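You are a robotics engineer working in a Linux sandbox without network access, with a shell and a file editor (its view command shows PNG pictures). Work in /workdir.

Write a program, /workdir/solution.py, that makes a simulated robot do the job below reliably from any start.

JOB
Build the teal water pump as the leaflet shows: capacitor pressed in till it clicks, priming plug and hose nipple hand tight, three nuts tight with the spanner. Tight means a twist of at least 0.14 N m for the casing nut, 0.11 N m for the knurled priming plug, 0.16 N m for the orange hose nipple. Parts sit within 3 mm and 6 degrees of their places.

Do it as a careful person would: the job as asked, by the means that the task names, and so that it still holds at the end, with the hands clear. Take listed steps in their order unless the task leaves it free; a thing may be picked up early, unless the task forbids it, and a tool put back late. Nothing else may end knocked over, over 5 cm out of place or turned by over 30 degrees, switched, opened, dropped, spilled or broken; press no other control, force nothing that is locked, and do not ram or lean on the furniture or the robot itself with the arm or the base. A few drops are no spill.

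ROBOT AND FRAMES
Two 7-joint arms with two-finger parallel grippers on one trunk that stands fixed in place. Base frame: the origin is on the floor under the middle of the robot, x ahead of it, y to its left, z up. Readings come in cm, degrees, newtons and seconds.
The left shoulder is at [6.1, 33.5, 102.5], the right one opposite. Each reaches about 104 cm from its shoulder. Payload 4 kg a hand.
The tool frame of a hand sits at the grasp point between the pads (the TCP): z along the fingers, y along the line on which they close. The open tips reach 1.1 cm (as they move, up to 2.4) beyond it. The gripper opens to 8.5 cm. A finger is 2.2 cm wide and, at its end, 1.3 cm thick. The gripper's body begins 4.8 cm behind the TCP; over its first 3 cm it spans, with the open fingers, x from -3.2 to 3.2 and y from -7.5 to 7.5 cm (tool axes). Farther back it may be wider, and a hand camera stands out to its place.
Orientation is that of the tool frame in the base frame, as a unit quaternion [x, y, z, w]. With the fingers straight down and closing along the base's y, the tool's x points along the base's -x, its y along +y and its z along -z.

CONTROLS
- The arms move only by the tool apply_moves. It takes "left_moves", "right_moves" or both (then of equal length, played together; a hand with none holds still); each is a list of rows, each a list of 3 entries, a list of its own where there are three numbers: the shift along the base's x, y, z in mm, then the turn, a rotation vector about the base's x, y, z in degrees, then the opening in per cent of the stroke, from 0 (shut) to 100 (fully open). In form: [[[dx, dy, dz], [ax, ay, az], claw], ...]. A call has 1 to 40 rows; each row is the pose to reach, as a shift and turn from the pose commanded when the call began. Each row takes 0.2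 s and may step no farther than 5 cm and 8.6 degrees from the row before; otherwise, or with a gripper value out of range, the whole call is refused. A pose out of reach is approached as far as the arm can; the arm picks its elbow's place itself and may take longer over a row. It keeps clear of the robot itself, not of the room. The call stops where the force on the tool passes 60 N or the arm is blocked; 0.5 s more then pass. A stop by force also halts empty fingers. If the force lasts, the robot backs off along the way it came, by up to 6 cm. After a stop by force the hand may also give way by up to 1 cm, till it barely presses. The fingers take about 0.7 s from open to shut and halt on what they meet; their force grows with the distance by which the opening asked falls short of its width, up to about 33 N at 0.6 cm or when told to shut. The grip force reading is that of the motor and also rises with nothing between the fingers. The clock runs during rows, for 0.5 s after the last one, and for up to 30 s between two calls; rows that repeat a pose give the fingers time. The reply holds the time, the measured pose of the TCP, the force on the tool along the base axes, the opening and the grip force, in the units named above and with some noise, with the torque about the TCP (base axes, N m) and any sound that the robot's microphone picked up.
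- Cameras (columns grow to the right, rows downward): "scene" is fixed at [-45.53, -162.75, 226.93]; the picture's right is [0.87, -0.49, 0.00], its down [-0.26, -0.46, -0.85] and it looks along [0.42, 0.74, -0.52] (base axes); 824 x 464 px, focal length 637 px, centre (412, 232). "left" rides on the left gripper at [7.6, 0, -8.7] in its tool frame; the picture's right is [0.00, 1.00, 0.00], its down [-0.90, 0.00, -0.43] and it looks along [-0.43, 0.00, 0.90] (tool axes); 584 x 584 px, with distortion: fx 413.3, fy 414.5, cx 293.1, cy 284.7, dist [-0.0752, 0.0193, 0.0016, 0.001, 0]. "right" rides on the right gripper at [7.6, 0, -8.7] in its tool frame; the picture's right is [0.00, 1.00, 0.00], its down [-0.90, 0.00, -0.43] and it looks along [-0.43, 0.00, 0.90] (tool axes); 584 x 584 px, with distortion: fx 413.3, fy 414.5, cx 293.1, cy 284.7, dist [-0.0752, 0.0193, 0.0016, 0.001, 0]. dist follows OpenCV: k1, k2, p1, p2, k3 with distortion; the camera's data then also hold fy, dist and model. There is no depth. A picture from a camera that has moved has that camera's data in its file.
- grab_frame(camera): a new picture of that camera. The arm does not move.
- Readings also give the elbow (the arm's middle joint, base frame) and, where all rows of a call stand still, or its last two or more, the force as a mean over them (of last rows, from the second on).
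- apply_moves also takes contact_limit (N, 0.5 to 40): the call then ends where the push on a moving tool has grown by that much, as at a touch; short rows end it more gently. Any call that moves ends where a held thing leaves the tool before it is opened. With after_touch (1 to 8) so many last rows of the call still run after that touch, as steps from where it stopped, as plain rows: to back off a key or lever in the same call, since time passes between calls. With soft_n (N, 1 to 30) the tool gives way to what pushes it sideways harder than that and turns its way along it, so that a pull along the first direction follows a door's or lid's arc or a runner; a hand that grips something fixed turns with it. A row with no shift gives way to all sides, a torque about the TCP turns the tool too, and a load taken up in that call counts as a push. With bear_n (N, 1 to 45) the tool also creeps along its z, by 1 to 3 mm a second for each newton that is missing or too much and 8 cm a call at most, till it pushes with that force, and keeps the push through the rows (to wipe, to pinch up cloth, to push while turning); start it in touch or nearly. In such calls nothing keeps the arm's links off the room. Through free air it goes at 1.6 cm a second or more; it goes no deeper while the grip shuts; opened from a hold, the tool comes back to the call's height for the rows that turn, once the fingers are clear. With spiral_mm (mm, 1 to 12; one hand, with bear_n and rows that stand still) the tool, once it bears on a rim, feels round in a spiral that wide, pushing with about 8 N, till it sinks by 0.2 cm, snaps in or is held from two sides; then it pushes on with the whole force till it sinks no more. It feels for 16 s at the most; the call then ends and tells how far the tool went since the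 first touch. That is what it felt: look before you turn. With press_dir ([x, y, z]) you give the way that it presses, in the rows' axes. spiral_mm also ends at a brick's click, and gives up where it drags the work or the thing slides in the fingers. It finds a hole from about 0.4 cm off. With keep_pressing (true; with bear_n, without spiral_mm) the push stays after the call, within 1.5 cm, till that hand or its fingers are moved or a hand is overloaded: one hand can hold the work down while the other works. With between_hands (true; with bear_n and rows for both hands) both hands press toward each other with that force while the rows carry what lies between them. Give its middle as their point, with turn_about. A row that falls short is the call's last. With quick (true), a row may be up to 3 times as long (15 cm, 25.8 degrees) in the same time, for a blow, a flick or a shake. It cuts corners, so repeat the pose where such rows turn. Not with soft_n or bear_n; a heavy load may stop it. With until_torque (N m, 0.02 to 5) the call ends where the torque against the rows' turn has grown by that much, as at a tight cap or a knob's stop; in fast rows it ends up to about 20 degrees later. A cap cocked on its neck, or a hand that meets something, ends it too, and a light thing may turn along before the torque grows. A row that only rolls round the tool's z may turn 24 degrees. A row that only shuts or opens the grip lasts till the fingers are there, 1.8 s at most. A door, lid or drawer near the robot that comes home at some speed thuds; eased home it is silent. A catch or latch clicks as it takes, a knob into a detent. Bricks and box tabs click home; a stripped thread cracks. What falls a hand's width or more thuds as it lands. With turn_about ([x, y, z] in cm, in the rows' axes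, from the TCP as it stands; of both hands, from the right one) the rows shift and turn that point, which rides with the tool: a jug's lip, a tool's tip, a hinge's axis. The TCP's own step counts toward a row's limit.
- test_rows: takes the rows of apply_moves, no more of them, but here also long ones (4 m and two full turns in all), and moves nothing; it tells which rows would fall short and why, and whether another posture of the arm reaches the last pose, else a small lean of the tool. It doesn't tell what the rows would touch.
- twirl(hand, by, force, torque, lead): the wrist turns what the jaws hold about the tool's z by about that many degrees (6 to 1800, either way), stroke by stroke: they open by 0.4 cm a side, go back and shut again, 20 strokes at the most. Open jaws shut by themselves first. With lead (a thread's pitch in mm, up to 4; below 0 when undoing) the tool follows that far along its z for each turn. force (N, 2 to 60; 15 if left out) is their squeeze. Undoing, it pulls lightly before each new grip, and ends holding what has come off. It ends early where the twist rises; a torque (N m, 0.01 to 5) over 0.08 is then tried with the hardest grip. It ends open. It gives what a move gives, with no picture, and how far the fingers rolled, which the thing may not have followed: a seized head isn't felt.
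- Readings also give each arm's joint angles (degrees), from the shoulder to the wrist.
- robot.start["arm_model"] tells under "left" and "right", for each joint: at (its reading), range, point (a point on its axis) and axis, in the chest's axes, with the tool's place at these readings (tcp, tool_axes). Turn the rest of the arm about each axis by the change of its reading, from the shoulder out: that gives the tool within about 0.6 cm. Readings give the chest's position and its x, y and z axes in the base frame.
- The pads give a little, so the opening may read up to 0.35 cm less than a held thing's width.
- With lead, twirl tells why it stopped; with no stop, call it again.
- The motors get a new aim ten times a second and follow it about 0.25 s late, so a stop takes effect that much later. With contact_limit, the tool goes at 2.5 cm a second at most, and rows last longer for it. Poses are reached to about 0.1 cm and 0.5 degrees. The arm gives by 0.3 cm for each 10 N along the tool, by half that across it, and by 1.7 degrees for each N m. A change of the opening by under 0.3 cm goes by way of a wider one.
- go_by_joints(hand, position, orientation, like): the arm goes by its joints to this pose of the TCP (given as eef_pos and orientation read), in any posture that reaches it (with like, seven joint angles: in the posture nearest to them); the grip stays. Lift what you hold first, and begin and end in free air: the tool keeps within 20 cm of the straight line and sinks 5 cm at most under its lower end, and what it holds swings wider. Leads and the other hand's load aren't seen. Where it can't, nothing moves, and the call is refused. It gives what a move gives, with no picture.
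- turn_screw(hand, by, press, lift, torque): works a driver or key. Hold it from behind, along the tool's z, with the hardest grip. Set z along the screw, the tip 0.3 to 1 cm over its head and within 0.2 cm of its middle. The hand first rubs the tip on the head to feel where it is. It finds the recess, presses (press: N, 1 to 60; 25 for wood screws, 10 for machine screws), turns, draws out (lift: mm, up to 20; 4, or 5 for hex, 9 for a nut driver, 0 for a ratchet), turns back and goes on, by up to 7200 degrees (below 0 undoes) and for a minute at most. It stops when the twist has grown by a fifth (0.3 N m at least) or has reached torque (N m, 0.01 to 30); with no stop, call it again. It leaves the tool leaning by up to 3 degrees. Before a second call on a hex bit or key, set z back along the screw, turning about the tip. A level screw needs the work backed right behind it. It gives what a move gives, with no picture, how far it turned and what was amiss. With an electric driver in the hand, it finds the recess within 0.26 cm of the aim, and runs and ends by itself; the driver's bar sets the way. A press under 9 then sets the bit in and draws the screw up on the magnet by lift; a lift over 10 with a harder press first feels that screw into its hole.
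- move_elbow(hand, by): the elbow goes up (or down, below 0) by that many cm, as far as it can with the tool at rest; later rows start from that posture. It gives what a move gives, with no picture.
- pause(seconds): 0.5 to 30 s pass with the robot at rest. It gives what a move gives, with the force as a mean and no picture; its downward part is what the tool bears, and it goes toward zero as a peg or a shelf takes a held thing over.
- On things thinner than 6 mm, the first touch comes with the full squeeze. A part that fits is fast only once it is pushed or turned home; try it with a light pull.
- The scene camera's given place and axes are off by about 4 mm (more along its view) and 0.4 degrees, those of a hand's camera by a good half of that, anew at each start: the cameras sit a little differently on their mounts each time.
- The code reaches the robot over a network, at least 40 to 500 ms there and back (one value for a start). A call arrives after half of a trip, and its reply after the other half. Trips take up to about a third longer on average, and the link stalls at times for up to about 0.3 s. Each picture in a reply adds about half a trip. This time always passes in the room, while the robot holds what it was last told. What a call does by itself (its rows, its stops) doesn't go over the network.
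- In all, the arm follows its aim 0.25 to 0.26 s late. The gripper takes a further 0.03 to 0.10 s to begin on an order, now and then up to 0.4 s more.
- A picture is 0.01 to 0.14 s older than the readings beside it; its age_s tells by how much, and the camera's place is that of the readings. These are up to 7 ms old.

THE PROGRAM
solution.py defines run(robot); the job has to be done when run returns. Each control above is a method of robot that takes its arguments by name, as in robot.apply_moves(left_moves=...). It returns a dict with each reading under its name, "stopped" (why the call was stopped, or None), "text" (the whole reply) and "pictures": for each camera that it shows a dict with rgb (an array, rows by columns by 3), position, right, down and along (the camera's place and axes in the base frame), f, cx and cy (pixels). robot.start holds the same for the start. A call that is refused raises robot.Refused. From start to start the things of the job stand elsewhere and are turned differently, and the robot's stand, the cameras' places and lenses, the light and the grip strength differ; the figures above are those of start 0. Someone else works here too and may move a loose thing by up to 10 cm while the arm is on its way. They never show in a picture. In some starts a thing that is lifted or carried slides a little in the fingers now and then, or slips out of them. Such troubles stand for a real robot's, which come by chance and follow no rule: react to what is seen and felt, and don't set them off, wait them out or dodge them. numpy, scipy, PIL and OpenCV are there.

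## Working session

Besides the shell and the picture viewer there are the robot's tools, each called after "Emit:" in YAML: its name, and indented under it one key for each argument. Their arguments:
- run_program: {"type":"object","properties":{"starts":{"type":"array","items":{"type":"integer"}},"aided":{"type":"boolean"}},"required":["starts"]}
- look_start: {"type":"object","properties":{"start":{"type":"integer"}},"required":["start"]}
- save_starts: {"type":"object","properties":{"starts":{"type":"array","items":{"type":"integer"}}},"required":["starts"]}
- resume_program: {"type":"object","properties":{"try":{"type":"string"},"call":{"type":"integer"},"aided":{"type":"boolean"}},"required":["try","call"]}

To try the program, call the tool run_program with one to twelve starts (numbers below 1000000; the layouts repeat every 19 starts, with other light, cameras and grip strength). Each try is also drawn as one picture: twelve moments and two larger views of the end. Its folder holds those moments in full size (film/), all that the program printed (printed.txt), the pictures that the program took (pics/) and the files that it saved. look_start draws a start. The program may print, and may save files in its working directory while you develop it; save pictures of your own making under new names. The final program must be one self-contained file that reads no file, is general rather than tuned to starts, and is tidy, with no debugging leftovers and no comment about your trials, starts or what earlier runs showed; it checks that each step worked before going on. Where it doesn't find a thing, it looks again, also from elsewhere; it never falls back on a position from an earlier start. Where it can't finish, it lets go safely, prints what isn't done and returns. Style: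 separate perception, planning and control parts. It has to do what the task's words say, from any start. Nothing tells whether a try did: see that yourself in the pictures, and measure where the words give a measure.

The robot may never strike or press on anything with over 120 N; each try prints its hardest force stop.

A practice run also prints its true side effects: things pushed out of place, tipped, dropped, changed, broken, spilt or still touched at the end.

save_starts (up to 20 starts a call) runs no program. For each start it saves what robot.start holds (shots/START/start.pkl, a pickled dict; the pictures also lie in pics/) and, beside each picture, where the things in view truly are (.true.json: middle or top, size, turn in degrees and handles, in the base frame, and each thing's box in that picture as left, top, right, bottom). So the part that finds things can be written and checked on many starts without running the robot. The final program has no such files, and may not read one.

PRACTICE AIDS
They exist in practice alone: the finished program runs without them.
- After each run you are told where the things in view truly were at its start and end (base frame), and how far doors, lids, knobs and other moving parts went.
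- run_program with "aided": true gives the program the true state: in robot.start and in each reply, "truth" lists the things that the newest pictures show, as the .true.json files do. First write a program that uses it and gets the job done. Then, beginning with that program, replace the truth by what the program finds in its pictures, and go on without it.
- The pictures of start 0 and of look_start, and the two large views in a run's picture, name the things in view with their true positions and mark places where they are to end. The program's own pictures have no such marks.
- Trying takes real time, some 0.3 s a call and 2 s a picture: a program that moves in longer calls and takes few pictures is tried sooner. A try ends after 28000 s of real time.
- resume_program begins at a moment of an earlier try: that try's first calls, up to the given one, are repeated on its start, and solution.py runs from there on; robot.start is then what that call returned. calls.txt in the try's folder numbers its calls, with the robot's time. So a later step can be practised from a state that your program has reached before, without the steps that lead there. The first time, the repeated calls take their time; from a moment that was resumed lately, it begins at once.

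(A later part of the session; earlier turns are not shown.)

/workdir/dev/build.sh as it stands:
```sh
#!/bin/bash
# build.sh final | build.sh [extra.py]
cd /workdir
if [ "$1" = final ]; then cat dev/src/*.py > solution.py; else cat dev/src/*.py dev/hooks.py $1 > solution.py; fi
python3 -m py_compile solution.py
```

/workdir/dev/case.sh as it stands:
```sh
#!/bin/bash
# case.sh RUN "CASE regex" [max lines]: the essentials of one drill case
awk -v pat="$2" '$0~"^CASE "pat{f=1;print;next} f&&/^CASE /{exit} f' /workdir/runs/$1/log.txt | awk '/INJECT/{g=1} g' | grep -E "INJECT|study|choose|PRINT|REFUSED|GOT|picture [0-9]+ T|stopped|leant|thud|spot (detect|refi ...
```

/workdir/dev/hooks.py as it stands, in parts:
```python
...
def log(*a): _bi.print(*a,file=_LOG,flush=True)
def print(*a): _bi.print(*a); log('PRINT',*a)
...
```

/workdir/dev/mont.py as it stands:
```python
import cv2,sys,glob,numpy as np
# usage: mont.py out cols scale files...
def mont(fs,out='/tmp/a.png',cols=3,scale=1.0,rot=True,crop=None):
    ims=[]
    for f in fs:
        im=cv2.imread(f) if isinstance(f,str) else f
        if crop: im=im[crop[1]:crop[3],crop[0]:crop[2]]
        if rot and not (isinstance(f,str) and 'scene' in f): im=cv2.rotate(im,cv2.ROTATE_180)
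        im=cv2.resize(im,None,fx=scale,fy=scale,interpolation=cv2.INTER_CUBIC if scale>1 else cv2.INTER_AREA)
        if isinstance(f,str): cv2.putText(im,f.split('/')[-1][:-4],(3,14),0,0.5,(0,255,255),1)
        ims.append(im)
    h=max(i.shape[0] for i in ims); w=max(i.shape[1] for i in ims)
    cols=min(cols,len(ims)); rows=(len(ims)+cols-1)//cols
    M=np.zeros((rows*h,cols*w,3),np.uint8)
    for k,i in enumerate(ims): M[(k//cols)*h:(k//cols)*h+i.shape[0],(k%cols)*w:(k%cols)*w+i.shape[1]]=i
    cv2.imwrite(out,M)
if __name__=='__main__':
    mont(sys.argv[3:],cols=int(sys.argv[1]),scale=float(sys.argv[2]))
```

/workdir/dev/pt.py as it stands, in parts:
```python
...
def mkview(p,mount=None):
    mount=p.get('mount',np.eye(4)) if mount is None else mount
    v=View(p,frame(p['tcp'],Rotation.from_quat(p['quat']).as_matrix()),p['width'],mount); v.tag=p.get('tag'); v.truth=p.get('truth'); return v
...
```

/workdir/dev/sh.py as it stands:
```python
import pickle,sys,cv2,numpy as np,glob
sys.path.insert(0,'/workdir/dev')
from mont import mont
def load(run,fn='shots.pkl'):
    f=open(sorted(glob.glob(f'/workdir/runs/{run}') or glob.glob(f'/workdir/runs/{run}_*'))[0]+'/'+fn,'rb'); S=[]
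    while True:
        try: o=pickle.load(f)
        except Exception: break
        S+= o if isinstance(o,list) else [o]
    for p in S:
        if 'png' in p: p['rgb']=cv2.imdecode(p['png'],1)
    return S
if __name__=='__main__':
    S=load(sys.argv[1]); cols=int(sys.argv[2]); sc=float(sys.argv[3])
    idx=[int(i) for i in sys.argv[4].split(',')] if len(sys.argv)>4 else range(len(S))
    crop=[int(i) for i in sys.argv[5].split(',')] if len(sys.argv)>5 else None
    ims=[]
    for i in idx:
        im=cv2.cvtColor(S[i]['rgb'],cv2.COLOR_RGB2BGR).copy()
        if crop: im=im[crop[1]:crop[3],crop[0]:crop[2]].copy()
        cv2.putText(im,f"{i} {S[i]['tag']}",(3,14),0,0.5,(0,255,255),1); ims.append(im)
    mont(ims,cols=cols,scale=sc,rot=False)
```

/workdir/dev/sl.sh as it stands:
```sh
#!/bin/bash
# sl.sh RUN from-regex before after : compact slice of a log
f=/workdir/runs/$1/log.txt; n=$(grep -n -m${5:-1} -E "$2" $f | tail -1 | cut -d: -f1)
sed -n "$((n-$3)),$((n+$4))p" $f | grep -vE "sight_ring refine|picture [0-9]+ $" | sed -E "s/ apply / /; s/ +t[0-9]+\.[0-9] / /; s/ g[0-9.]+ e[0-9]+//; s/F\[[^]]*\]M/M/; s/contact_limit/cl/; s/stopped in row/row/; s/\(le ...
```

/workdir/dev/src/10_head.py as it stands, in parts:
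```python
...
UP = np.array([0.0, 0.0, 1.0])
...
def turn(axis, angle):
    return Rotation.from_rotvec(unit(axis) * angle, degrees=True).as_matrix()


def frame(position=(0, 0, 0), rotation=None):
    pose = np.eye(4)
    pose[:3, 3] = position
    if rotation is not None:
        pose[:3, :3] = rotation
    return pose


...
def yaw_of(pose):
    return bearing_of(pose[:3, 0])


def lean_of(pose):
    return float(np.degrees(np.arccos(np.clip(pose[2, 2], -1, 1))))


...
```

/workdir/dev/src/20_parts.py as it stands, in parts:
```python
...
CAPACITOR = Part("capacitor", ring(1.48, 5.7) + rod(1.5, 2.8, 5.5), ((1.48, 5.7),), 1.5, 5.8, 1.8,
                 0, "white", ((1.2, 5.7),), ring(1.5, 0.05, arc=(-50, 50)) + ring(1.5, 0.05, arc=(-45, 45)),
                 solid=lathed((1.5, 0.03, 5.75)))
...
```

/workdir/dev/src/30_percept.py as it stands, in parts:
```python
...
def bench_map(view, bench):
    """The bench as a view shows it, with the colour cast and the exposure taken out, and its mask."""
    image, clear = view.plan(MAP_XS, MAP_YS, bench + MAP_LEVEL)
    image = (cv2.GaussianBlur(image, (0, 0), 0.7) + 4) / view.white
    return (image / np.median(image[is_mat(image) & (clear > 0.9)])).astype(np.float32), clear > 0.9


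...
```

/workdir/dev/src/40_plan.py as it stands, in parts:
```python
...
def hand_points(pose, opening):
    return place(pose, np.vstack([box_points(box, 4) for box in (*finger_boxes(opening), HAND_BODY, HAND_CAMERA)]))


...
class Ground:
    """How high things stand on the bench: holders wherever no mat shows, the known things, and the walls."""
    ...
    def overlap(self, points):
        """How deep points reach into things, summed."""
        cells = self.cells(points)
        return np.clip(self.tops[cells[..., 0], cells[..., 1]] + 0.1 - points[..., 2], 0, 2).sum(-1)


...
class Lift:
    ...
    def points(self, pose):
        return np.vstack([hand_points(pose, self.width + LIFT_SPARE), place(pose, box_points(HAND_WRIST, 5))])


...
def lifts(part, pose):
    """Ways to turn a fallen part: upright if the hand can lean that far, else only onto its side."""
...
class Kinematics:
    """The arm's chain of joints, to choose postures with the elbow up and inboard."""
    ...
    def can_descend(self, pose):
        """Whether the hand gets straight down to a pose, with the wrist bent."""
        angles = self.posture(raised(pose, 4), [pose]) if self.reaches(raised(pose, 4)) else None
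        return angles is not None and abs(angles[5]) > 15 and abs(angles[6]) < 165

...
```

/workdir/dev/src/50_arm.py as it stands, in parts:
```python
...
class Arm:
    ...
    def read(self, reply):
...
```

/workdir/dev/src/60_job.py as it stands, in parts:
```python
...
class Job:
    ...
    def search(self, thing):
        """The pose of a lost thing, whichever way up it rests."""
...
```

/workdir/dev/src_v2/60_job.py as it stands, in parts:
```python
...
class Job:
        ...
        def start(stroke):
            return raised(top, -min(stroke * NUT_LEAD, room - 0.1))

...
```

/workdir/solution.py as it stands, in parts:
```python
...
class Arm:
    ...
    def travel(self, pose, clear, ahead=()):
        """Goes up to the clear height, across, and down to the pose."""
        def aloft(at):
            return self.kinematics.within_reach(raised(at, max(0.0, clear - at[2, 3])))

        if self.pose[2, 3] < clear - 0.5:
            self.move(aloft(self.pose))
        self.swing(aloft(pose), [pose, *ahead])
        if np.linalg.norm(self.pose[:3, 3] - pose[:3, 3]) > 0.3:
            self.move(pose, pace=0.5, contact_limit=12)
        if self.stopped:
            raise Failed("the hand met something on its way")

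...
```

```bash
cd /workdir; dev/build.sh final; diff <(head -2101 runs/029_start9/solution.py) solution.py | head -20; grep -n -E "left the tool|slipped out" runs/0*/log.txt | grep -v PRINT | sed -E "s/ apply / /; s/ F\[.* w/ w/; s/contact_limit/cl/" | cut -c1-230
```

```text
runs/010_start0/log.txt:103:#179 [3] [0.0,0.0,30.0] r0.0 c0  t290.8 -> [54.32,52.13,79.72] y89.8 l0.1 w0.0 g26.6 q3,4=25,90 stopped in row 3 (left hand): the held thing left the tool; the commanded pose is now the measured one
runs/024_start2/log.txt:190:#153 [4] [96.8,1.3,-15.1] r15.1 c0  t272.6 -> [73.6,30.18,95.93] y0.3 l0.2 w0.0 g32.2 e31 stopped in row 4 (left hand): the held thing left the tool; the commanded pose is now the measured one
runs/025_start10/log.txt:300:#250 [3] [0.0,0.0,40.0] r0.0 c0  t442.4 -> [55.92,41.49,80.68] y0.1 l0.0 w0.03 g36.5 e34 stopped in row 1 (left hand): the held thing left the tool; the commanded pose is now the measured one
runs/025_start10/log.txt:590:#507 [32] [0.0,0.0,-0.8] r0.0 c11 {'quick': True} t941.9 -> [74.32,41.08,91.34] y50.8 l0.4 w0.93 g0.1 e36 stopped in row 3 (left hand): the held thing left the tool; the commanded pose is now the measu
runs/025_start2/log.txt:553:#468 go_by   t913.0 -> [63.88,14.07,99.23] y0.1 l6.8 w0.0 g28.4 e23 heard: thud | stopped (left hand): the held thing left the tool; the commanded pose is now the measured one
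runs/025_start9/log.txt:507:#429 [3] [0.0,0.0,40.0] r0.0 c11  t942.9 -> [73.84,41.01,92.28] y89.6 l0.3 w0.9 g0.0 e32 stopped in row 3 (left hand): the held thing left the tool; the commanded pose is now the measured one
runs/027_start1/log.txt:430:#357 [3] [0,0,0] r0.0 c0 {'bear_n': 8,'spiral_mm': 2.5,'press_dir': [0,0,-1]} t832.1 -> [72.6,30.55,91.35] y-64.5 l1.1 went since the first touch: [0.06,-0.57,0.14] | stopped in row 3 (left hand): the h
runs/027_start1/log.txt:432:#358 [3] [0.0,0.0,40.0] r0.0 c0  t833.5 -> [72.61,30.53,91.97] y-64.5 l1.1 w0.01 g28.5 e31 stopped in row 2 (left hand): the held thing left the tool; the commanded pose is now the measured one
runs/027_start11/log.txt:180:#147 [5] [0.1,-0.2,148.6] r0.3 c0  t290.9 -> [72.15,44.03,96.45] y-0.5 l1.0 w0.0 g25.5 e36 stopped in row 5 (left hand): the held thing left the tool; the commanded pose is now the measured one
runs/027_start14/log.txt:1695:#1123 go_by   t2120.4 -> [68.63,19.43,97.88] y0.2 l0.0 w0.01 g34.9 e25 stopped (left hand): the held thing left the tool; the commanded pose is now the measured one
runs/027_start6/log.txt:479:#404 go_by   t840.9 -> [61.97,18.49,96.95] y-4.4 l0.1 w0.03 g27.7 e25 stopped (left hand): the held thing left the tool; the commanded pose is now the measured one
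runs/029_start2/log.txt:311:#295 [7] [1.2,0.5,196.4] r0.2 c0  t671.8 -> [57.09,24.14,95.39] y-167.9 l35.8 w0.0 g32.6 e28 stopped in row 7 (left hand): the held thing left the tool; the commanded pose is now the measured one
runs/029_start3/log.txt:464:#384 [6] [5.5,2.4,0.4] r60.0 c11 {'quick': True} t783.6 -> [72.96,30.01,90.73] y-36.3 l0.1 w0.83 g0.5 e23 stopped in row 6 (left hand): the held thing left the tool; the commanded pose is now the measur
runs/029_start3/log.txt:488:#406 [8] [-5.5,-2.3,-0.4] r60.0 c11 {'until_torque': 0.06} t831.2 -> [72.67,30.14,90.63] y-37.1 l0.1 w0.79 g0.1 e23 stopped in row 2 (left hand): the held thing left the tool; the commanded pose is now 
runs/029_start4/log.txt:189:#152 [5] [0.8,0.3,149.6] r0.2 c0  t301.9 -> [70.77,44.85,96.38] y-0.3 l0.3 w0.02 g32.3 e37 heard: thud | stopped in row 5 (left hand): the held thing left the tool; the commanded pose is now the measure
runs/029_start5/log.txt:227:#210 go_by   t569.5 -> [68.34,23.43,95.64] y2.7 l54.8 w0.01 g24.1 e21 heard: thud | stopped (left hand): the held thing left the tool; the commanded pose is now the measured one
runs/029_start7/log.txt:536:#451 [8] [4.9,-3.4,-0.4] r60.0 c11 {'until_torque': 0.06} t1040.7 -> [73.86,41.12,90.66] y51.4 l0.3 w0.81 g0.5 e31 stopped in row 6 (left hand): the held thing left the tool; the commanded pose is now t
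```

```bash
cd /workdir; cat > /tmp/k2.py <<'E'
exec(open('dev/pt.py').read())
S=load('029_start9'); st=pickle.load(open('shots/9/start.pkl','rb'))
K=Kinematics(st['arm_model']['left'],np.array(st['chest position']))
print([(i,S[i]['tag']) for i in range(52,70)])
vs=[mkview(S[i]) for i in range(57,61)]
g=Ground([bench_map(v,74.0) for v in vs],[],74.0)
pose=frame((68.55,25.79,75.57),turn(UP,-166+90)@turn([1,0,0],90))
print(pose[:3,2])
L=[l for l in lifts(CAPACITOR,pose) if hand_points(l.grasp,l.width)[:,2].min()>74.05]
rows=sorted([(l.cost+8*g.overlap(l.points(l.grasp)),l.cost,yaw_of(l.grasp),180-lean_of(l.grasp),l.tilt,K.can_descend(l.grasp)) for l in L])
for r in rows[:40:2]: print(np.round(r,1))
im=np.clip((g.tops-74)*100,0,255).astype(np.uint8)[::-1,::-1]
cv2.imwrite('/tmp/a.png',np.hstack([cv2.cvtColor(cv2.resize(im,(934,584),interpolation=0),cv2.COLOR_GRAY2BGR),cv2.cvtColor(S[54]['rgb'],cv2.COLOR_RGB2BGR)]))
E
python3 /tmp/k2.py
```

```text
[(52, '344'), (53, '351'), (54, '363'), (55, '368'), (56, '373'), (57, '377'), (58, '380'), (59, '383'), (60, '386'), (61, '398'), (62, '403'), (63, '408'), (64, '412'), (65, '415'), (66, '418'), (67, '421'), (68, '433'), (69, '438')]
[-9.70295726e-01 -2.41921896e-01  2.22044605e-16]
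[  17.7    1.8 -166.    28.    62.     0. ]
[  26.    14.4 -166.    14.    76.     1. ]
[  31.7    1.1 -166.    35.    55.     0. ]
[  44.2   13.  -166.    14.    76.     1. ]
[48.7 39.  14.   0.   0.   1. ]
[ 48.8  48.8 104.    0.    0.    1. ]
[  51.9   -0.5 -166.    35.    55.     0. ]
[  52.    40.4 -166.    14.    14.     0. ]
[52.  40.4 14.  14.  14.   1. ]
[ 52.5  50.8 -76.   20.  -20.    1. ]
[  57.7   41.8 -166.    28.   -28.     0. ]
[ 59.4  50.8 -76.   20.   20.    1. ]
[ 64.3   2.2  14.   62.  -28.    1. ]
[ 66.6  48.8 -76.   20.  -20.    1. ]
[  67.5   11.4 -166.    14.    76.     1. ]
[69.7 37.6 14.   0.   0.   1. ]
[  70.2   39.  -166.    14.    14.     0. ]
[70.2 39.  14.  14.  14.   1. ]
[70.5 40.4 14.  28.  28.   0. ]
[  70.5   40.4 -166.    28.    28.     0. ]
```

View /tmp/a.png

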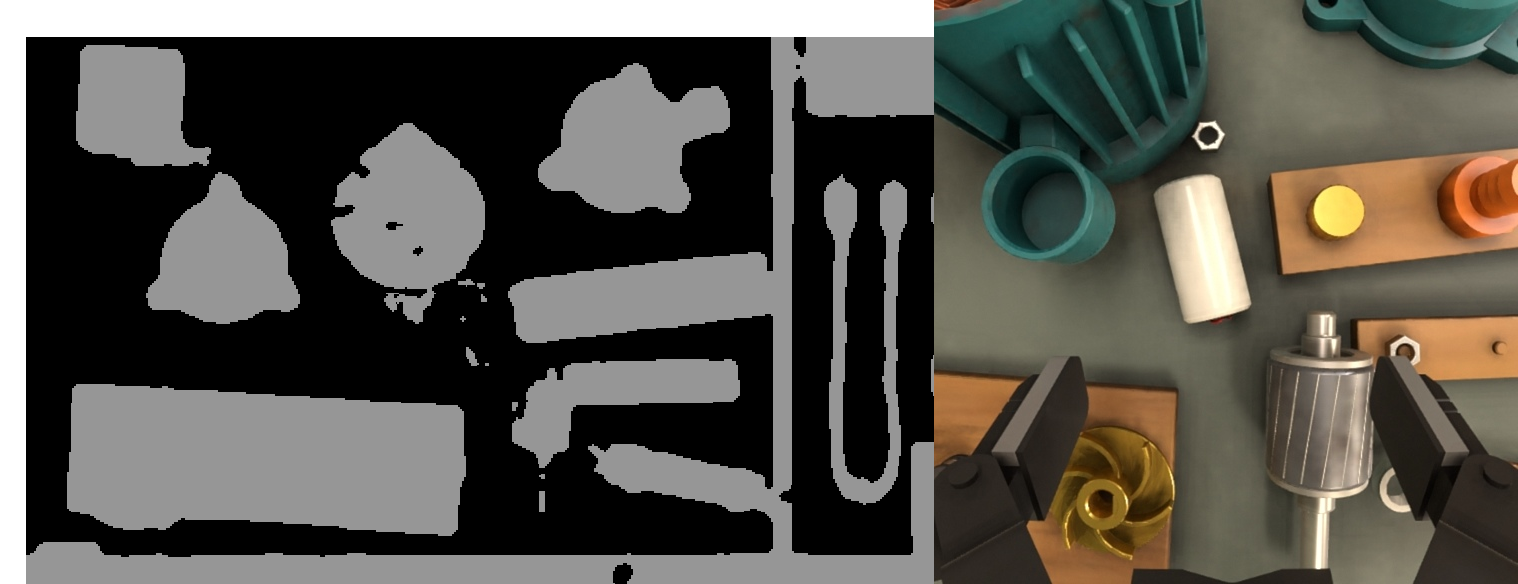

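```bash
cd /workdir; dev/case.sh 029_start12 "impeller" 9; echo; dev/case.sh 029_start12 "nut" 14;  echo; dev/case.sh 029_start12 "gasket" 16; echo; dev/case.sh 029_start10 "impeller" 16; echo; dev/case.sh 029_start15 "hose" 24; echo; dev/case.sh 029_start15 "casing" 8
```

```text
INJECT impeller (70, 8, -28) 0 near [68.8 36.8 81.6]
#57 picture 11 T impeller [71.7,35.6,75.5] y-137.0 t17
search study impeller at [68.8 36.8 74.1] -> (71.70,35.78,74.87) y11.4 l15.6 axis b-95 mid [71.68 35.58 75.59] s0.50
#70 [25] [0.0,0.0,-124.1] r0.0 c100 {'cl': 12} -> [68.48,35.78,81.69] y0.0 l25.3 F[-1.8,1.7,2.0] w8.54 row 25 
PRINT again: the hand met something on its way
#74 [25] [0.0,0.0,-124.1] r0.0 c100 {'cl': 12} -> [68.61,35.8,81.81] y-0.1 l25.8 F[-0.7,2.2,1.2] w8.5 row 25 
PRINT again: the hand met something on its way
#78 [25] [0.0,0.0,-124.1] r0.0 c100 {'cl': 12} -> [68.59,35.78,81.78] y-0.1 l25.7 F[-0.9,1.8,1.4] w8.5 row 25 
PRINT again: the hand met something on its way

INJECT nut (62, 8) 0 near [69.  36.8 81. ]
#174 picture 24 T nut [63.0,38.0,74.3] y-7.0 t0
search study nut at [69.  36.8 74.1] -> (68.06,35.14,76.21) y-70.9 l70.4 axis b20 mid [68.35 35.24 76.32] s0.09
search study nut at [63.  38.  74.1] -> (63.01,38.01,74.12) y22.8 l0.0 axis b0 mid [63.01 38.01 74.44] s0.76
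fetch choose_grasp ((22.84), 0.0)
spot detect nut (63.05,38.03,74.12) y22.8 l0.0 s0.81 | (63.81,38.76,74.12) y7.7 l0.0 s0.16
#219 [6] [0.0,0.0,-13.5] r0.0 c27 {'cl': 5} -> [63.02,38.01,77.35] y22.7 l0.1 F[-0.4,0.3,0.6] w2.32 row 6 
PRINT again: the fingers met something
fetch choose_grasp ((82.79), 0.0)
spot detect nut (62.99,38.11,74.12) y22.3 l0.0 s0.80 | (63.68,38.90,74.12) y19.7 l0.0 s0.17
#228 [6] [0.0,0.0,-13.5] r0.0 c27 {'cl': 5} -> [63.05,38.13,77.38] y82.6 l0.1 F[-0.9,0.5,-0.1] w2.32 row 6 
PRINT again: the fingers met something
fetch choose_grasp ((22.33), 0.0)
spot detect nut (63.04,38.05,74.12) y23.5 l0.0 s0.81 | (63.80,38.77,74.12) y8.1 l0.0 s0.15

INJECT gasket rise 4 near [56.6 48.5 91. ]
#285 picture 42 T gasket [53.7,52.7,75.2] y-78.0 t14
#286 [4] [-0.5,0.4,92.3] r0.3 c100 -> [52.49,49.2,93.27] y-0.1 l25.7 F[0.3,0.6,0.5] w8.51 the left forearm leant on something,up to 8 N
#290 picture 43 T lead [62.4,-29.2,74.2] yNone tNone
#292 go_by -> [47.33,45.24,93.16] y0.0 l25.5 F[0.2,-0.7,-0.1] w8.51 the left forearm leant on something,up to 30 N
search study gasket at [56.6 48.5 74.1] -> (53.71,52.71,75.09) y0.8 l14.4 axis b147 mid [53.69 52.72 75.18] s0.79
fetch choose_grasp ((55.0), 0.0)
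#297 go_by -> [55.61,51.29,93.21] y55.1 l14.3 F[0.1,-0.7,0.5] w8.51 the left forearm leant on something,up to 11 N
spot refine (53.69,52.72,75.09) y144.9 l14.2 d[-0.02  0.02  0.  ] dy0.0 s0.83
#303 [6] [3.0,-1.9,-14.1] r0.0 c20 {'cl': 5} -> [56.37,50.78,78.75] y55.1 l14.3 F[-0.2,0.4,0.9] w1.73 row 6 
PRINT again: the fingers met something
fetch choose_grasp ((25.0), 0.0)
spot refine (53.74,52.73,75.09) y114.2 l14.1 d[0.04 0.01 0.  ] dy0.0 s0.79
#312 [6] [3.0,-1.9,-14.1] r0.0 c20 {'cl': 5} -> [54.71,49.58,78.81] y26.0 l14.0 F[0.2,0.0,0.4] w1.73 row 4 
PRINT again: the fingers met something
fetch choose_grasp ((-5.0), 0.0)

INJECT impeller (70, 8, -28) 0 near [67.7 36.3 81.6]
#876 picture 162 T impeller [71.0,36.6,74.7] y-132.0 t0
search study impeller at [67.7 36.3 74.1] -> (70.94,36.65,74.10) y17.0 l0.0 axis b0 mid [70.94 36.65 74.85] s0.61
spot detect impeller (70.96,36.67,74.10) y14.7 l0.0 s0.65
fetch choose_grasp ((8.22), 0.0)
#895 [25] [0.0,0.0,-121.5] r0.0 c100 {'cl': 12} -> [70.97,36.7,84.49] y7.8 l0.6 F[-1.1,0.0,-0.6] w8.54 row 21 
PRINT again: the hand met something on its way
spot detect impeller (70.97,36.65,74.10) y14.7 l0.0 s0.65
fetch choose_grasp ((8.24), 0.0)
spot detect impeller (70.96,36.65,74.10) y16.5 l0.0 s0.59
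#909 [8] [-1.6,4.5,-36.4] r2.8 c85 {'cl': 6} -> [71.15,36.21,81.96] y7.9 l2.0 F[-1.2,0.4,3.2] w7.25 row 3 
PRINT again: the fingers met something
spot detect impeller (70.94,36.65,74.10) y15.2 l0.0 s0.66
fetch choose_grasp ((68.65), 0.0)
#919 [25] [0.0,0.0,-121.5] r0.0 c100 {'cl': 12} -> [71.21,36.57,89.72] y68.3 l2.1 F[-1.5,0.1,2.3] w8.56 row 11 
PRINT again: the hand met something on its way

INJECT hose nipple transit 6 near [72.9 27.1 92.9]
#167 picture 26 T nipple [65.2,21.5,75.5] y-157.0 t108
search study hose nipple at [72.9 27.1 74.1] -> (76.84,27.95,79.45) y-115.0 l86.7 axis b155 mid [74.71 28.94 79.58] s0.17
#181 picture 29 T bearing [57.3,46.1,75.5] y-93.0 t0
search study hose nipple at [65.3 21.4 74.1] -> (65.94,19.37,76.32) y-163.2 l107.4 axis b107 mid [65.27 21.51 75.62] s0.53
turn_over choose_lift [65.12 21.98 77.56] yaw 107 tilt 35 w3.3 set 72 cost 13
turn_over choose_spot (54.50,8.27,76.25) y60.0 l107.6
#222 [16] [0.0,0.0,-40.0] r0.0 c56 {'cl': 5} -> [65.11,21.93,78.15] y107.5 l35.2 F[-0.6,-0.7,1.5] w4.74 row 16 
PRINT again: the fingers met something
#229 picture 40 T nut [62.0,20.1,75.5] y-84.0 t0
search study hose nipple at [65.5 20.8 74.1] -> (65.93,19.37,76.29) y-162.0 l107.0 axis b107 mid [65.26 21.52 75.6 ] s0.54
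turn_over choose_lift [65.47 20.83 77.92] yaw 107 tilt 0 w3.3 set 17 cost 39
turn_over choose_spot (53.39,7.00,77.69) y0.0 l163.0
#265 [25] [-0.0,-0.0,-20.0] r0.0 c0 {'cl': 3} -> [53.41,7.01,77.87] y0.0 l17.1 F[0.4,1.1,0.0] w3.29 row 16 
#273 picture 47 T nut [62.2,20.1,75.5] y-83.0 t0; nut [62.6,15.6,75.5] y-84.0 t0; nipple [54.9,6.5,75.6] y89.0 t90; holder [62.1,20.1,74.7] y-84.0 t0
#283 picture 49 T lead [62.4,-21.2,74.2] yNone tNone
search study hose nipple at [54.9  6.9 74.1] -> (52.59,6.59,75.66) y89.5 l90.2 axis b-1 mid [54.94  6.57 75.66] s0.55
#287 picture 50 T nut [61.7,24.5,75.5] y-84.0 t0
turn_over choose_lift [55.17  6.57 77.51] yaw -1 tilt 28 w3.3 set 62 cost 2
turn_over choose_spot (55.26,12.13,76.60) y-20.0 l117.8
PRINT again: a place is out of the arm's reach
search study hose nipple at [54.2  6.6 74.1] -> (52.57,6.60,75.75) y89.4 l90.4 axis b-1 mid [54.92  6.58 75.74] s0.56
turn_over choose_lift [54.99  6.58 77.28] yaw -1 tilt 28 w3.3 set 62 cost 1
turn_over choose_spot (49.54,24.47,76.42) y20.0 l117.6

INJECT casing transit 6 near [75.9 28.2 93.7]
#648 picture 126 T housing [77.4,31.0,81.4] y-87.0 t0; casing [76.0,23.5,85.1] y-69.0 t80; nut [63.3,15.3,75.7] y-69.0 t16
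#661 picture 130 T casing [77.2,23.2,85.5] y-41.0 t79
#666 picture 131 T housing [77.4,31.0,81.4] y-88.0 t0; casing [75.8,23.3,84.7] y-143.0 t83
#671 picture 132 T casing [75.7,23.3,84.7] y-145.0 t83
search study casing at [74.2 21.1 74.1] -> (77.51,21.95,75.46) y60.5 l2.0 axis b177 mid [77.4  21.95 78.56] s0.04
#675 picture 133 T casing [75.7,23.3,84.7] y-146.0 t83
#679 picture 134 T casing [76.1,23.1,84.9] y-88.0 t83
```

```bash
cd /workdir; for s in 1 3 4 6 7 13; do echo == $s; grep -E "^STEP (9|12|13|14|15)|PRINT|TURNED|STROKES" runs/029_start$s/log.txt | sed -E 's/ +tighten TURNED/TURN/; s/ +run_down//; s/ real.*//' | cut -c1-110 | tr '\n' ';' | cut -c1-1100; echo; done
```

```text
== 1
PRINT fitting the shaft seal: it was not where it had been;STEP 9 running down nut 1 call 381 t900.1;PRINT running down nut 1: the pump was not where it had been; STROKES 37; STROKES 33; STROKES 34;STEP 12 tightening the nuts call 553 t1511.0;TURN 7.5 call 594;TURN 186.0 call 760;TURN 174.0 call 929;PRINT tightening the nuts: the ring doesn't go on;TURN 6.0 call 1016;TURN 9.0 call 1047;STEP 13 putting the spanner back call 1047 t2383.6;STEP 14 screwing in the priming plug call 1058 t2417.8;STEP 15 screwing in the hose nipple call 1099 t2603.9;PRINT The pump is built.;PRINT rss 422;

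== 3
STEP 9 running down nut 1 call 339 t620.6;PRINT running down nut 1: a move was cut short;PRINT running down nut 1: a move was cut short; STROKES 37; STROKES 33; STROKES 35;STEP 12 tightening the nuts call 535 t1212.6;TURN 7.5 call 575;TURN 349.5 call 944;PRINT tightening the nuts: the ring doesn't go on;PRINT tightening the nuts: the ring doesn't go on;TURN 157.5 call 1219;TURN 6.0 call 1251;PRINT tightening the nuts: the ring doesn't go on;TURN 7.5 call 1346;STEP 13 putting the spanner back call 1346 t2248.7;STEP 14 screwing in the priming plug call 1358 t2279.0;STEP 15 screwing in the hose nipple call 1403 t2450.9;PRINT The pump is built.;PRINT rss 426;

== 4
PRINT fitting the end shield: it slipped out of the fingers;STEP 9 running down nut 1 call 373 t696.0; STROKES 38; STROKES 32; STROKES 32;STEP 12 tightening the nuts call 548 t1242.6;TURN 6.0 call 593;PRINT tightening the nuts: the ring doesn't go on;PRINT tightening the nuts: the ring doesn't go on;PRINT tightening the nuts: the pump was not where it had been;PRINT tightening the nuts: the pump was not where it had been;PRINT tightening the nuts: the pump was not where it had been;PRINT tightening the nuts: the pump was not where it had been;PRINT tightening the nuts: the pump was not where it had been;PRINT tightening the nuts: the pump was not where it had been;PRINT tightening the nuts: the pump was not where it had been;PRINT Stopped (tightening the nuts). Not done: tightening the nuts; putting the spanner back; screwing in the ;PRINT rss 420;

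== 6
STEP 9 running down nut 1 call 346 t660.4;PRINT running down nut 1: it stops short of its seat; STROKES 38; STROKES 32; STROKES 33;STEP 12 tightening the nuts call 526 t1207.6;PRINT tightening the nuts: the pump was not where it had been;TURN 7.5 call 572;TURN 235.5 call 797;TURN 258.0 call 1050;PRINT tightening the nuts: the stud doesn't show through the ring;PRINT tightening the nuts: the pump was not where it had been;PRINT tightening the nuts: the pump was not where it had been;PRINT tightening the nuts: the pump was not where it had been;PRINT tightening the nuts: the pump was not where it had been;PRINT tightening the nuts: the pump was not where it had been;PRINT tightening the nuts: the pump was not where it had been;PRINT tightening the nuts: the pump was not where it had been;PRINT Stopped (tightening the nuts). Not done: tightening the nuts; putting the spanner back; screwing in the ;PRINT rss 415;

== 7
PRINT fitting the shaft seal: it was not where it had been;STEP 9 running down nut 1 call 338 t665.4; STROKES 36;PRINT running down nut 2: a move was cut short; STROKES 35; STROKES 36;STEP 12 tightening the nuts call 524 t1248.8;TURN 39.0 call 689;TURN 34.5 call 774;TURN 33.0 call 834;TURN 9.0 call 883;TURN 6.0 call 903;STEP 13 putting the spanner back call 903 t1776.3;STEP 14 screwing in the priming plug call 912 t1804.2;STEP 15 screwing in the hose nipple call 958 t1981.7;PRINT The pump is built.;PRINT rss 428;

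== 13
STEP 9 running down nut 1 call 344 t733.4;PRINT running down nut 1: the pump was not where it had been;PRINT running down nut 1: the pump was not where it had been; STROKES 37; STROKES 35;PRINT running down nut 3: the fingers met something beside it;PRINT running down nut 3: the fingers met something beside it;PRINT running down nut 3: the pump was not where it had been; STROKES 36;STEP 12 tightening the nuts call 578 t1467.7;TURN 4.5 call 614;PRINT tightening the nuts: the pump was not where it had been;TURN 70.5 call 754;TURN 55.5 call 811;PRINT tightening the nuts: the ring doesn't go on;TURN 6.0 call 927;PRINT tightening the nuts: the pump was not where it had been;PRINT tightening the nuts: the pump was not where it had been;PRINT tightening the nuts: the pump was not where it had been;PRINT tightening the nuts: the pump was not where it had been;TURN 7.5 call 1037;STEP 13 putting the spanner back call 1037 t2327.1;STEP 14 screwing in the priming plug call 1048 t2359.7;STEP 15 screwing in the hose nipple call 1095 t2547.9;PRINT The pump is built.;PRINT rss 422;
```

```bash
cd /workdir; W=150 dev/sl.sh 029_start13 "^STEP 12" 0 175 | grep -vE "go_by|picture|in_hand" | sed -E 's/\[0.0,0.0,0.0\]/0/; s/ c0//; s/ w1\.[0-9]+//' | head -90
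```

```text
STEP 12 tightening the nuts call 578 real 2022 cpu 89
    fetch choose_grasp (np.float64(83.0718909572301), 0.0)
#579 [1] [0.1,-0.3,28.2] r0.1 c26 -> [64.27,34.74,97.04] y20.1 l0.0 F[-0.8,0.4,-0.2] T[0.02,0.0,0.01] w2.25 
#581 [30] [0.0,0.0,-147.3] r0.0 c26 {'cl': 12} -> [54.94,5.72,82.12] y83.0 l0.2 F[0.1,0.4,-0.4] T[0.02,0.02,0.02] w2.25 
#582 [2] 0 r0.0 c28 -> [54.94,5.7,82.15] y83.0 l0.2 M[0.1,-0.1,-0.01] T[0.01,0.01,-0.03] w2.44 
    spot detect spanner (55.80,13.12,75.37) y-96.9 l0.0 s0.69
#585 [6] [0.1,0.4,-27.0] r0.1 c28 {'cl': 6} -> [54.86,5.62,79.36] y83.0 l0.2 F[1.0,0.2,-0.5] T[0.02,0.01,0.02] w2.44 
#586 [8] [0.0,0.0,-20.0] r0.0 c28 {'cl': 5} -> [54.88,5.66,77.51] y83.0 l0.2 F[-0.5,0.2,0.1] T[-0.02,-0.02,0.0] w2.44 
#587 [4] 0 r0.0 c28 -> [54.88,5.65,77.56] y83.0 l0.2 M[0.3,0.03,0.14] T[0.0,-0.01,0.01] w2.44 
#588 [4] [0.1,-0.4,-0.2] r0.0 c28 -> [54.83,5.56,77.45] y83.0 l0.2 M[-0.31,-0.1,-0.16] T[-0.01,0.03,0.0] w2.44 
#589 [4] [0.4,0.1,0.4] r0.0 c28 -> [54.94,5.51,77.44] y83.0 l0.2 M[0.09,0.04,0.07] T0 w2.44 
#590 [2] 0 r0.0 -> [54.95,5.51,77.45] y83.1 l0.2 M[0.23,-0.1,-0.19] T[-0.05,0.0,0.0] 
#591 [3] [0.0,0.0,30.0] r0.0 -> [54.98,5.57,80.53] y83.0 l0.2 F[-0.3,-0.4,-0.8] T[0.03,0.02,-0.03] 
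    tighten spanner_sweep [ -79.6 -143.6]
#594 [6] [0.3,0.2,164.1] r0.2 -> [54.8,5.47,96.98] y83.0 l0.2 F[-0.8,0.6,-1.8] T[0.03,0.03,0.04] 
#596 [12] [0.0,0.0,-56.4] r0.0 {'cl': 12} -> [70.48,22.75,91.29] y69.6 l0.4 F[0.7,-0.1,-0.5] T[-0.01,0.01,0.01] 
    aim_ring sight_ring corner 12.5 askew 1.7 miss [-0.05 -0.03 -0.35]
#599 [1] [2.1,-0.8,0.0] r1.7 -> [70.61,22.67,91.34] y70.9 l0.2 F[0.2,0.2,-0.7] T[0.02,0.02,-0.01] 
#600 [4] [-0.4,-0.2,-0.0] r0.0 -> [70.56,22.62,91.29] y70.9 l0.2 M[-0.02,0.05,-0.78] T[0.0,0.03,-0.04] 
    aim_ring sight_ring corner 13.1 askew 1.1 miss [ 0.02  0.04 -0.33] f15.21
#603 [8] [-0.0,-0.0,-8.1] r0.0 -> [70.59,22.63,90.57] y70.9 l0.2 M[-0.26,-0.11,-0.82] T[0.01,-0.01,0.0]  f14.50
#604 [4] [-0.0,-0.0,-1.5] r0.0 -> [70.61,22.65,90.31] y70.9 l0.2 M[-0.15,0.02,-0.68] T[0.01,-0.01,-0.03]  f14.24
#605 [4] [-0.0,-0.0,-1.5] r0.0 -> [70.6,22.66,90.09] y70.9 l0.2 M[-0.25,0.31,-1.04] T[-0.02,0.01,-0.01]  f14.02
#606 [4] [-0.0,-0.0,-1.5] r0.0 -> [70.63,22.65,89.93] y70.9 l0.2 M[0.11,-0.1,-0.85] T[0.0,0.01,0.0]  f13.86
#607 [4] [-0.0,-0.0,-1.5] r0.0 -> [70.63,22.66,89.91] y70.9 l0.2 M[0.21,-0.21,-0.8] T[0.02,0.0,-0.05]  f13.84
#608 [4] [-0.0,-0.0,-1.5] r0.0 -> [70.55,22.68,89.72] y70.8 l0.0 M[1.58,0.66,-1.13] T[-0.07,-0.04,-0.13]  f13.65
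#609 [4] [-3.8,1.5,0.0] r3.0 -> [70.2,22.81,89.72] y67.8 l0.3 M[3.1,1.64,-1.14] T[-0.06,-0.07,-0.07]  t0.102
#610 [4] [-1.8,0.8,0.0] r1.5 -> [70.06,22.83,89.73] y66.8 l0.4 M[2.97,-0.02,-1.21] T[0.07,-0.18,0.05]  t0.260
#611 pause -> [70.05,22.83,89.72] y66.8 l0.2 M[3.12,0.13,-0.51] T[0.06,-0.07,0.07]  t0.286
#612 [1] [4.0,-1.6,0.0] r3.2 -> [70.34,22.74,89.71] y69.5 l0.3 F[0.1,-1.4,0.0] T[-0.04,-0.03,-0.06] 
    pull (4.5, True) f13.61
#613 [5] [0.0,0.0,15.7] r0.0 -> [70.39,22.86,91.36] y69.6 l0.3 F[0.4,-0.3,-0.2] T[0.0,-0.01,0.0] 
#614 [3] [0.0,0.0,40.0] r0.0 -> [70.27,22.75,95.35] y69.6 l0.3 F[0.1,-1.0,0.0] T[-0.02,0.02,0.01] 
    tighten TURNED 4.5 call 614 real 2109
#615 [1] [-0.9,0.4,16.3] r0.2 -> [70.16,22.81,97.09] y69.6 l0.2 F[-1.2,0.3,-1.6] T[0.0,0.01,0.03] 
#617 [34] [0.0,0.0,-165.8] r0.0 {'cl': 12} -> [54.66,5.51,80.48] y82.1 l0.6 F[-0.2,-0.2,-1.1] T[0.01,-0.01,-0.04] 
#620 [5] [0.1,-0.4,-17.4] r0.3 -> [54.63,5.55,78.68] y82.1 l0.5 M[-0.09,-0.32,-0.96] T[0.02,-0.02,-0.01] 
#621 [4] [0.6,-0.3,-0.3] r0.0 -> [54.71,5.51,78.68] y82.1 l0.5 M[0.24,0.02,-1.08] T[0.01,0.02,0.01] 
#622 [12] [-0.0,-0.0,-12.0] r0.0 {'cl': 5} -> [54.84,5.5,77.45] y82.1 l0.5 F[0.6,0.2,2.5] T[0.06,-0.03,-0.02] 
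#623 [2] 0 r0.0 c25 -> [54.79,5.39,77.34] y82.0 l0.5 M[0.02,0.16,0.4] T[0.0,0.04,0.0] w2.13 
#624 [3] [0.0,0.0,40.0] r0.0 c25 -> [54.9,5.55,81.48] y82.1 l0.6 F[-0.4,0.4,0.8] T[0.02,0.0,0.0] w2.13 
#625 [6] [1.1,0.7,155.6] r0.2 c25 -> [54.5,5.51,97.05] y82.1 l0.6 F[0.4,1.1,-0.2] T[0.02,-0.04,0.02] w2.13 
#627 [21] [0.0,0.0,-102.5] r0.0 c25 {'cl': 12} -> [64.68,44.75,86.75] y-48.2 l27.9 F[0.3,-0.6,-0.1] T[-0.01,0.02,0.0] w2.13 
#628 [2] 0 r0.0 c64 -> [64.69,44.74,86.77] y-48.4 l27.9 M[0.01,-0.2,-0.04] T[0.0,0.02,0.0] w5.52 
    sight_pump refine (70.56,34.86,74.07) y-63.6 l0.0 d[-0.07 -0.05  0.  ] dy0.1 s0.17
#631 [4] [0.4,0.5,102.5] r0.3 c64 -> [64.54,44.71,96.95] y-48.3 l27.8 F[-0.1,-0.6,-0.5] T[-0.01,-0.03,-0.05] w5.52 
    find_pump detect pump (70.56,34.83,74.07) y55.8 l0.0 s0.38
    find_pump refine (70.57,34.84,74.07) y-64.0 l0.0 d[0.01 0.01 0.  ] dy0.1 s0.46
PRINT tightening the nuts: the pump was not where it had been
    fetch choose_grasp (np.float64(83.12689603548262), 0.0)
#636 [30] [0.0,0.0,-147.3] r0.0 c64 {'cl': 12} -> [54.81,5.53,82.25] y83.2 l0.1 F[0.5,0.6,0.2] T[0.01,0.02,-0.03] w5.52 
#637 [2] 0 r0.0 c28 -> [54.8,5.52,82.25] y83.2 l0.1 M[0.08,0.04,0.14] T[0.02,-0.01,0.01] w2.45 
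    spot detect spanner (55.94,13.06,75.37) y-98.0 l0.0 s0.71
#640 [6] [-0.1,-0.4,-27.0] r1.1 c28 {'cl': 6} -> [54.8,5.59,79.47] y82.1 l0.2 F[-0.2,-0.4,-0.3] T[-0.05,0.03,0.01] w2.45 
#641 [8] [0.0,0.0,-20.0] r0.0 c28 {'cl': 5} -> [54.84,5.56,77.42] y82.1 l0.1 F[0.1,0.1,-0.7] T[0.03,-0.02,0.02] w2.45 
#642 [4] 0 r0.0 c28 -> [54.85,5.55,77.46] y82.1 l0.2 M[0.21,-0.34,0.17] T[-0.01,0.01,-0.03] w2.45 
#643 [2] 0 r0.0 -> [54.81,5.44,77.49] y82.1 l0.2 M[-0.18,0.15,0.02] T[-0.01,0.01,-0.01] 
#644 [3] [0.0,0.0,30.0] r0.0 -> [54.88,5.4,80.55] y82.1 l0.1 F[0.2,0.4,-1.0] T[0.01,0.0,0.05] 
    tighten spanner_sweep [168.  98.]
#647 [6] [-0.0,-1.2,164.3] r0.2 -> [55.15,5.4,96.96] y82.1 l0.2 F[0.8,0.1,-0.6] T[0.02,-0.01,0.0] 
#649 [12] [0.0,0.0,-56.3] r0.0 {'cl': 12} -> [68.08,44.67,91.27] y-42.8 l0.3 F[0.4,0.3,-0.8] T[-0.01,-0.01,-0.02] 
    aim_ring sight_ring corner -27.4 askew 15.8 miss [-0.1   0.11 -0.31]
#652 [3] [-12.5,-17.4,0.0] r15.8 -> [66.84,43.13,91.3] y-27.2 l0.4 F[-0.3,0.0,-0.4] T[0.0,0.0,0.01] 
#653 [4] [-0.8,0.9,-0.0] r0.0 -> [66.85,43.14,91.28] y-27.3 l0.4 M[-0.07,-0.02,-1.1] T[0.01,-0.01,0.02] 
    aim_ring sight_ring corner -28.4 askew -0.7 miss [-0.08  0.01 -0.31]
#656 [1] [0.4,0.8,0.0] r0.7 -> [66.9,43.25,91.25] y-27.8 l0.5 F[-0.4,0.1,0.2] T[-0.01,0.01,0.0] 
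#657 [4] [-0.6,0.0,-0.0] r0.0 -> [66.9,43.23,91.26] y-27.8 l0.4 M[0.2,-0.2,-0.81] T[-0.03,0.01,0.03] 
    aim_ring sight_ring corner -29.4 askew -1.2 miss [-0.09 -0.02 -0.25]
#660 [1] [0.8,1.4,0.0] r1.2 -> [66.96,43.32,91.25] y-28.8 l0.5 F[0.5,-1.0,-1.3] T[-0.03,-0.03,-0.02] 
#661 [4] [-0.7,-0.2,-0.0] r0.0 -> [66.82,43.28,91.31] y-28.8 l0.4 M[-0.37,-0.22,-0.99] T[0.0,0.0,-0.02] 
    aim_ring sight_ring corner -27.8 askew 1.5 miss [ 0.06  0.03 -0.27]
#664 [1] [-1.0,-1.8,0.0] r1.5 -> [66.83,43.09,91.25] y-27.7 l0.4 F[1.3,0.7,-1.0] T[-0.01,-0.03,-0.01] 
#665 [4] [0.5,0.3,-0.0] r0.0 -> [66.83,43.11,91.24] y-27.7 l0.5 M[0.06,-0.04,-0.65] T[-0.02,-0.03,-0.01] 
    aim_ring sight_ring corner -27.9 askew 0.2 miss [-0.04  0.05 -0.23]
#668 [1] [-0.1,-0.2,0.0] r0.2 -> [66.83,43.11,91.3] y-27.0 l0.5 F[-0.4,0.0,-0.7] T[-0.02,-0.02,0.02] 
#669 [4] [-0.3,0.4,-0.0] r0.0 -> [66.81,43.25,91.31] y-27.1 l0.5 M[0.13,-0.01,-0.71] T[-0.01,0.03,0.01] 
    aim_ring sight_ring corner -27.4 askew 0.1 miss [-0.02 -0.15 -0.3 ]
#672 [1] [-0.1,-0.1,0.0] r0.1 -> [66.8,43.25,91.39] y-27.1 l0.5 F[0.3,-0.5,-0.4] T[0.0,-0.01,-0.02] 
#673 [4] [-0.2,-1.2,-0.0] r0.0 -> [66.71,43.05,91.34] y-27.1 l0.5 M[-0.01,-0.04,-0.67] T[0.0,0.01,0.02] 
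    aim_ring sight_ring corner -27.8 askew -0.3 miss [ 0.07  0.06 -0.34]
#676 [1] [0.2,0.4,0.0] r0.3 -> [66.71,43.05,91.42] y-27.7 l0.5 F[-0.6,-0.1,0.3] T[0.04,0.0,-0.02] 
#677 [4] [0.6,0.5,-0.0] r0.0 -> [66.75,43.14,91.4] y-27.7 l0.5 M[-0.02,0.12,-0.6] T[0.0,0.04,-0.02]  f15.29
#678 [8] [-0.0,-0.0,-8.9] r0.0 -> [66.73,43.14,90.4] y-27.7 l0.5 M[-0.05,-0.02,-1.05] T[0.0,0.0,0.01]  f14.29
#679 [4] [-0.0,-0.0,-1.5] r0.0 -> [66.77,43.14,90.24] y-27.5 l0.5 M[0.51,0.24,-0.44] T[0.03,-0.05,0.03]  f14.13
#680 [4] [-0.0,-0.0,-1.5] r0.0 -> [66.79,43.15,90.08] y-27.7 l0.5 M[0.61,0.44,-0.84] T[0.04,-0.03,0.02]  f13.97
#681 [4] [-0.0,-0.0,-1.5] r0.0 -> [66.78,43.15,89.95] y-27.5 l0.5 M[0.27,0.24,-0.79] T[0.01,0.0,-0.03]  f13.84
#682 [4] [-0.0,-0.0,-1.5] r0.0 -> [66.8,43.14,89.83] y-27.5 l0.5 M[0.32,0.15,-0.87] T[0.02,-0.02,-0.02]  f13.72
#683 [4] [2.0,3.6,0.0] r3.0 -> [66.96,43.47,89.8] y-30.2 l0.5 M[2.34,-0.94,-0.76] T[-0.03,0.01,0.02]  t-0.010
#684 [4] [2.2,3.5,0.0] r3.0 -> [67.18,43.84,89.78] y-33.4 l0.6 M[2.86,-1.01,-1.12] T[-0.02,-0.01,0.08]  t0.022
```

```bash
cd /workdir; python3 - <<'E'
import re
for s in (3,6,7):
    L=open(f'runs/029_start{s}/log.txt').read().split('\n')
    i0=next(i for i,l in enumerate(L) if l.startswith('STEP 12'))
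    cur=None; n=0
    for i in range(i0,len(L)):
        l=L[i]
        if 'aim_ring sight_ring' in l: last=l.split('corner')[-1]; cur=[]; continue
        m=re.search(r'apply \[(\d+)\] \[-0.0,-0.0,(-[\d.]+)\].*M\[([^\]]*)\]',l)
        if m and cur is not None:
            f=re.search(r'foot_height ([\d.]+)',L[i+1]); F=[float(x) for x in m.group(3).split(',')]
            cur.append(f"{f.group(1) if f else '?'}:{F[2]:.1f}/{(F[0]**2+F[1]**2)**.5:.1f}")
        elif cur and l.startswith('#'):
            n+=1
            if n<=11: print(s,'OFF' if '[0.0,0.0,' in l[:40] else 'ON ',re.sub(r' +',' ',last.split('askew')[1]),' '.join(cur))
            cur=None
E
```

```text
3 ON   -0.6 miss [ 0.03 0.01 -0.33] 14.43:-0.8/0.1 14.32:-0.8/0.1 14.07:-1.0/0.9 13.98:-1.0/0.8 13.83:-0.4/0.4 13.66:-0.6/0.0
3 OFF  -0.8 miss [-0.04 0.02 -0.22] 14.43:-0.6/0.2 14.31:-0.2/0.1 14.34:1.2/0.2
3 ON   1.6 miss [-0.06 0.04 -0.07] 14.31:-0.2/0.5 14.08:-0.6/1.3 13.92:-0.4/0.7 13.71:-0.7/0.3
3 OFF  0.1 miss [ 0.03 0.02 -0.33] 14.43:-0.9/0.1 14.29:-0.6/0.2 14.30:1.6/0.6
3 OFF  0.1 miss [ 0.03 -0.02 -0.07] 14.40:-0.6/0.2 14.33:-0.4/0.4 14.33:2.0/0.7
3 ON   -1.1 miss [ 0.01 -0.01 -0.02] 14.49:-0.7/0.1 14.26:-0.2/0.2 14.04:-1.0/0.7 13.96:-0.8/0.1 13.70:-1.0/0.5
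3 ON   1.5 miss [-0.02 0.03 -0.27] 14.35:-0.7/0.2 14.13:-0.6/0.6 13.97:-0.7/0.3 13.92:-0.7/0.2 13.79:-0.8/0.2 13.70:-0.1/0.9
3 OFF  -0.5 miss [ 0.02 -0.03 -0.15] 14.43:-1.0/0.2 14.31:-0.6/0.1 14.29:0.8/1.7
3 ON   1.1 miss [ 0.01 0.03 -0.2 ] 14.34:-0.6/0.4 14.24:-0.3/0.5 13.96:-0.8/0.2 13.84:-0.5/0.4 13.70:-0.8/0.3
3 ON   -0.3 miss [ 0.02 0. -0.25] 14.42:-0.7/0.2 14.31:-0.7/0.2 14.11:-0.9/0.7 13.97:-0.8/0.2 13.81:-0.7/1.3 13.66:0.5/0.7
3 OFF  0.2 miss [ 0.01 -0.01 -0.11] 14.36:-0.6/0.1 14.26:-0.8/0.2 14.25:1.1/0.4
6 ON   -0.1 miss [-0.03 0.04 -0.31] 14.46:-0.4/0.2 14.26:-0.8/0.2 14.14:-1.0/0.3 13.97:-0.6/0.5 13.86:-0.7/0.2 13.69:-0.6/0.3
6 OFF  -0.3 miss [ 0.01 -0.02 -0.19] 14.36:-0.7/0.3 14.33:0.3/0.1 14.16:2.1/0.4
6 ON   -0.5 miss [-0.06 0. -0.48] 14.41:-0.7/0.2 14.30:-0.7/0.1 14.16:-0.5/0.2 14.00:-0.9/0.5 13.82:-0.7/0.2 13.74:0.1/0.3
6 OFF  0.3 miss [ 0.01 -0.01 -0.38] 14.39:-0.7/0.1 14.32:0.1/0.3 14.15:1.8/0.6
6 OFF  1.0 miss [-0.01 -0.04 -0.29] 14.46:-0.9/0.1 14.36:-0.7/0.2 14.36:1.1/0.7
6 ON   1.0 miss [-0.01 -0.04 -0.11] 14.38:-1.0/0.2 14.25:-0.8/0.2 14.12:-0.4/0.1 14.01:-0.8/0.4 13.82:-0.7/0.3 13.73:-0.2/0.1
6 ON   -0.7 miss [ 0.02 -0.03 -0.24] 14.42:-0.5/0.4 14.30:-0.7/0.6 14.07:-0.9/0.3 13.94:-0.7/0.5 13.81:-0.8/0.5 13.72:-0.3/0.5
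6 ON   0.3 miss [-0. 0.01 -0.23] 14.39:-0.7/0.1 14.23:-0.7/0.1 14.08:-0.9/0.4 13.90:-0.9/0.3 13.77:-0.8/0.6
6 OFF  -0.0 miss [ 0.03 0.04 -0.36] 14.38:-0.9/0.3 14.31:-0.0/0.2 14.20:2.0/0.6
6 ON   -0.3 miss [-0.02 -0.04 -0.36] 14.41:-0.7/0.4 14.27:-0.3/0.1 14.05:-0.7/0.5 13.93:-0.4/0.0 13.80:-1.1/0.3 13.61:-0.5/0.2
6 ON   0.2 miss [ 0. -0.03 -0.28] 14.44:-1.2/0.2 14.33:-0.6/0.4 14.15:-0.6/0.8 14.03:-0.7/0.3 13.87:-0.7/0.1 13.73:-0.7/0.1
7 OFF  1.1 miss [-0.06 -0.04 -0.36] 14.42:-0.9/0.1 14.18:-1.1/0.2 14.12:1.0/0.5
7 ON   -0.4 miss [ 0. 0.02 -0.25] 14.38:-0.7/0.2 14.18:-0.7/0.2 14.02:-0.3/0.6 13.90:-0.8/0.7 13.77:-0.9/0.4
7 OFF  0.5 miss [-0. 0.01 -0.07] 14.48:-0.9/0.2 14.26:-0.6/0.2 14.18:0.0/0.2 14.19:1.5/0.7
7 ON   0.7 miss [ 0.01 -0. -0.04] 14.39:-0.8/0.1 14.27:-0.4/0.1 14.16:-0.9/0.2 14.02:-1.1/2.2 13.95:0.1/2.4 13.65:-0.5/1.1
7 ON   0.8 miss [ 0.03 -0.01 -0.31] 14.48:-1.0/0.3 14.24:-0.6/0.0 14.07:-0.9/0.2 13.95:-0.3/0.4 13.84:-0.5/0.4 13.66:-0.8/0.2
7 ON   0.6 miss [-0.01 -0.01 -0.46] 14.34:-0.6/0.2 14.20:-0.6/0.1 14.07:-0.8/0.3 13.92:-0.7/0.3 13.77:-0.9/0.2
7 ON   1.2 miss [ 0.01 0.01 -0.43] 14.42:-1.1/0.2 14.26:-1.0/0.1 14.12:-0.9/1.5 14.10:0.2/2.5 13.86:-0.2/3.5 13.66:0.0/2.4
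7 ON   0.8 miss [-0.07 0.03 -0.2 ] 14.40:-0.6/0.5 14.25:-1.0/0.2 14.20:0.4/0.6 13.99:-0.2/1.9 13.84:-0.3/1.2 13.72:-0.4/0.6
7 ON   0.2 miss [ 0.03 -0.04 -0.28] 14.36:-0.7/0.1 14.25:-0.7/0.4 14.11:-0.1/0.2 13.98:-0.9/0.4 13.81:-0.7/0.6 13.64:-0.8/0.3
7 ON   -0.2 miss [ 0.03 0.01 -0.27] 14.37:-0.5/0.3 14.22:-0.9/0.3 14.08:-0.8/1.3 13.93:-0.5/0.6 13.78:-0.8/0.3 13.61:-0.9/0.2
7 ON   1.3 miss [ 0.03 -0.02 -0.17] 14.38:-0.9/0.3 14.25:-0.8/0.3 14.13:-0.6/0.4 13.96:-0.6/0.3 13.79:-0.4/0.2 13.64:-0.8/0.3
```

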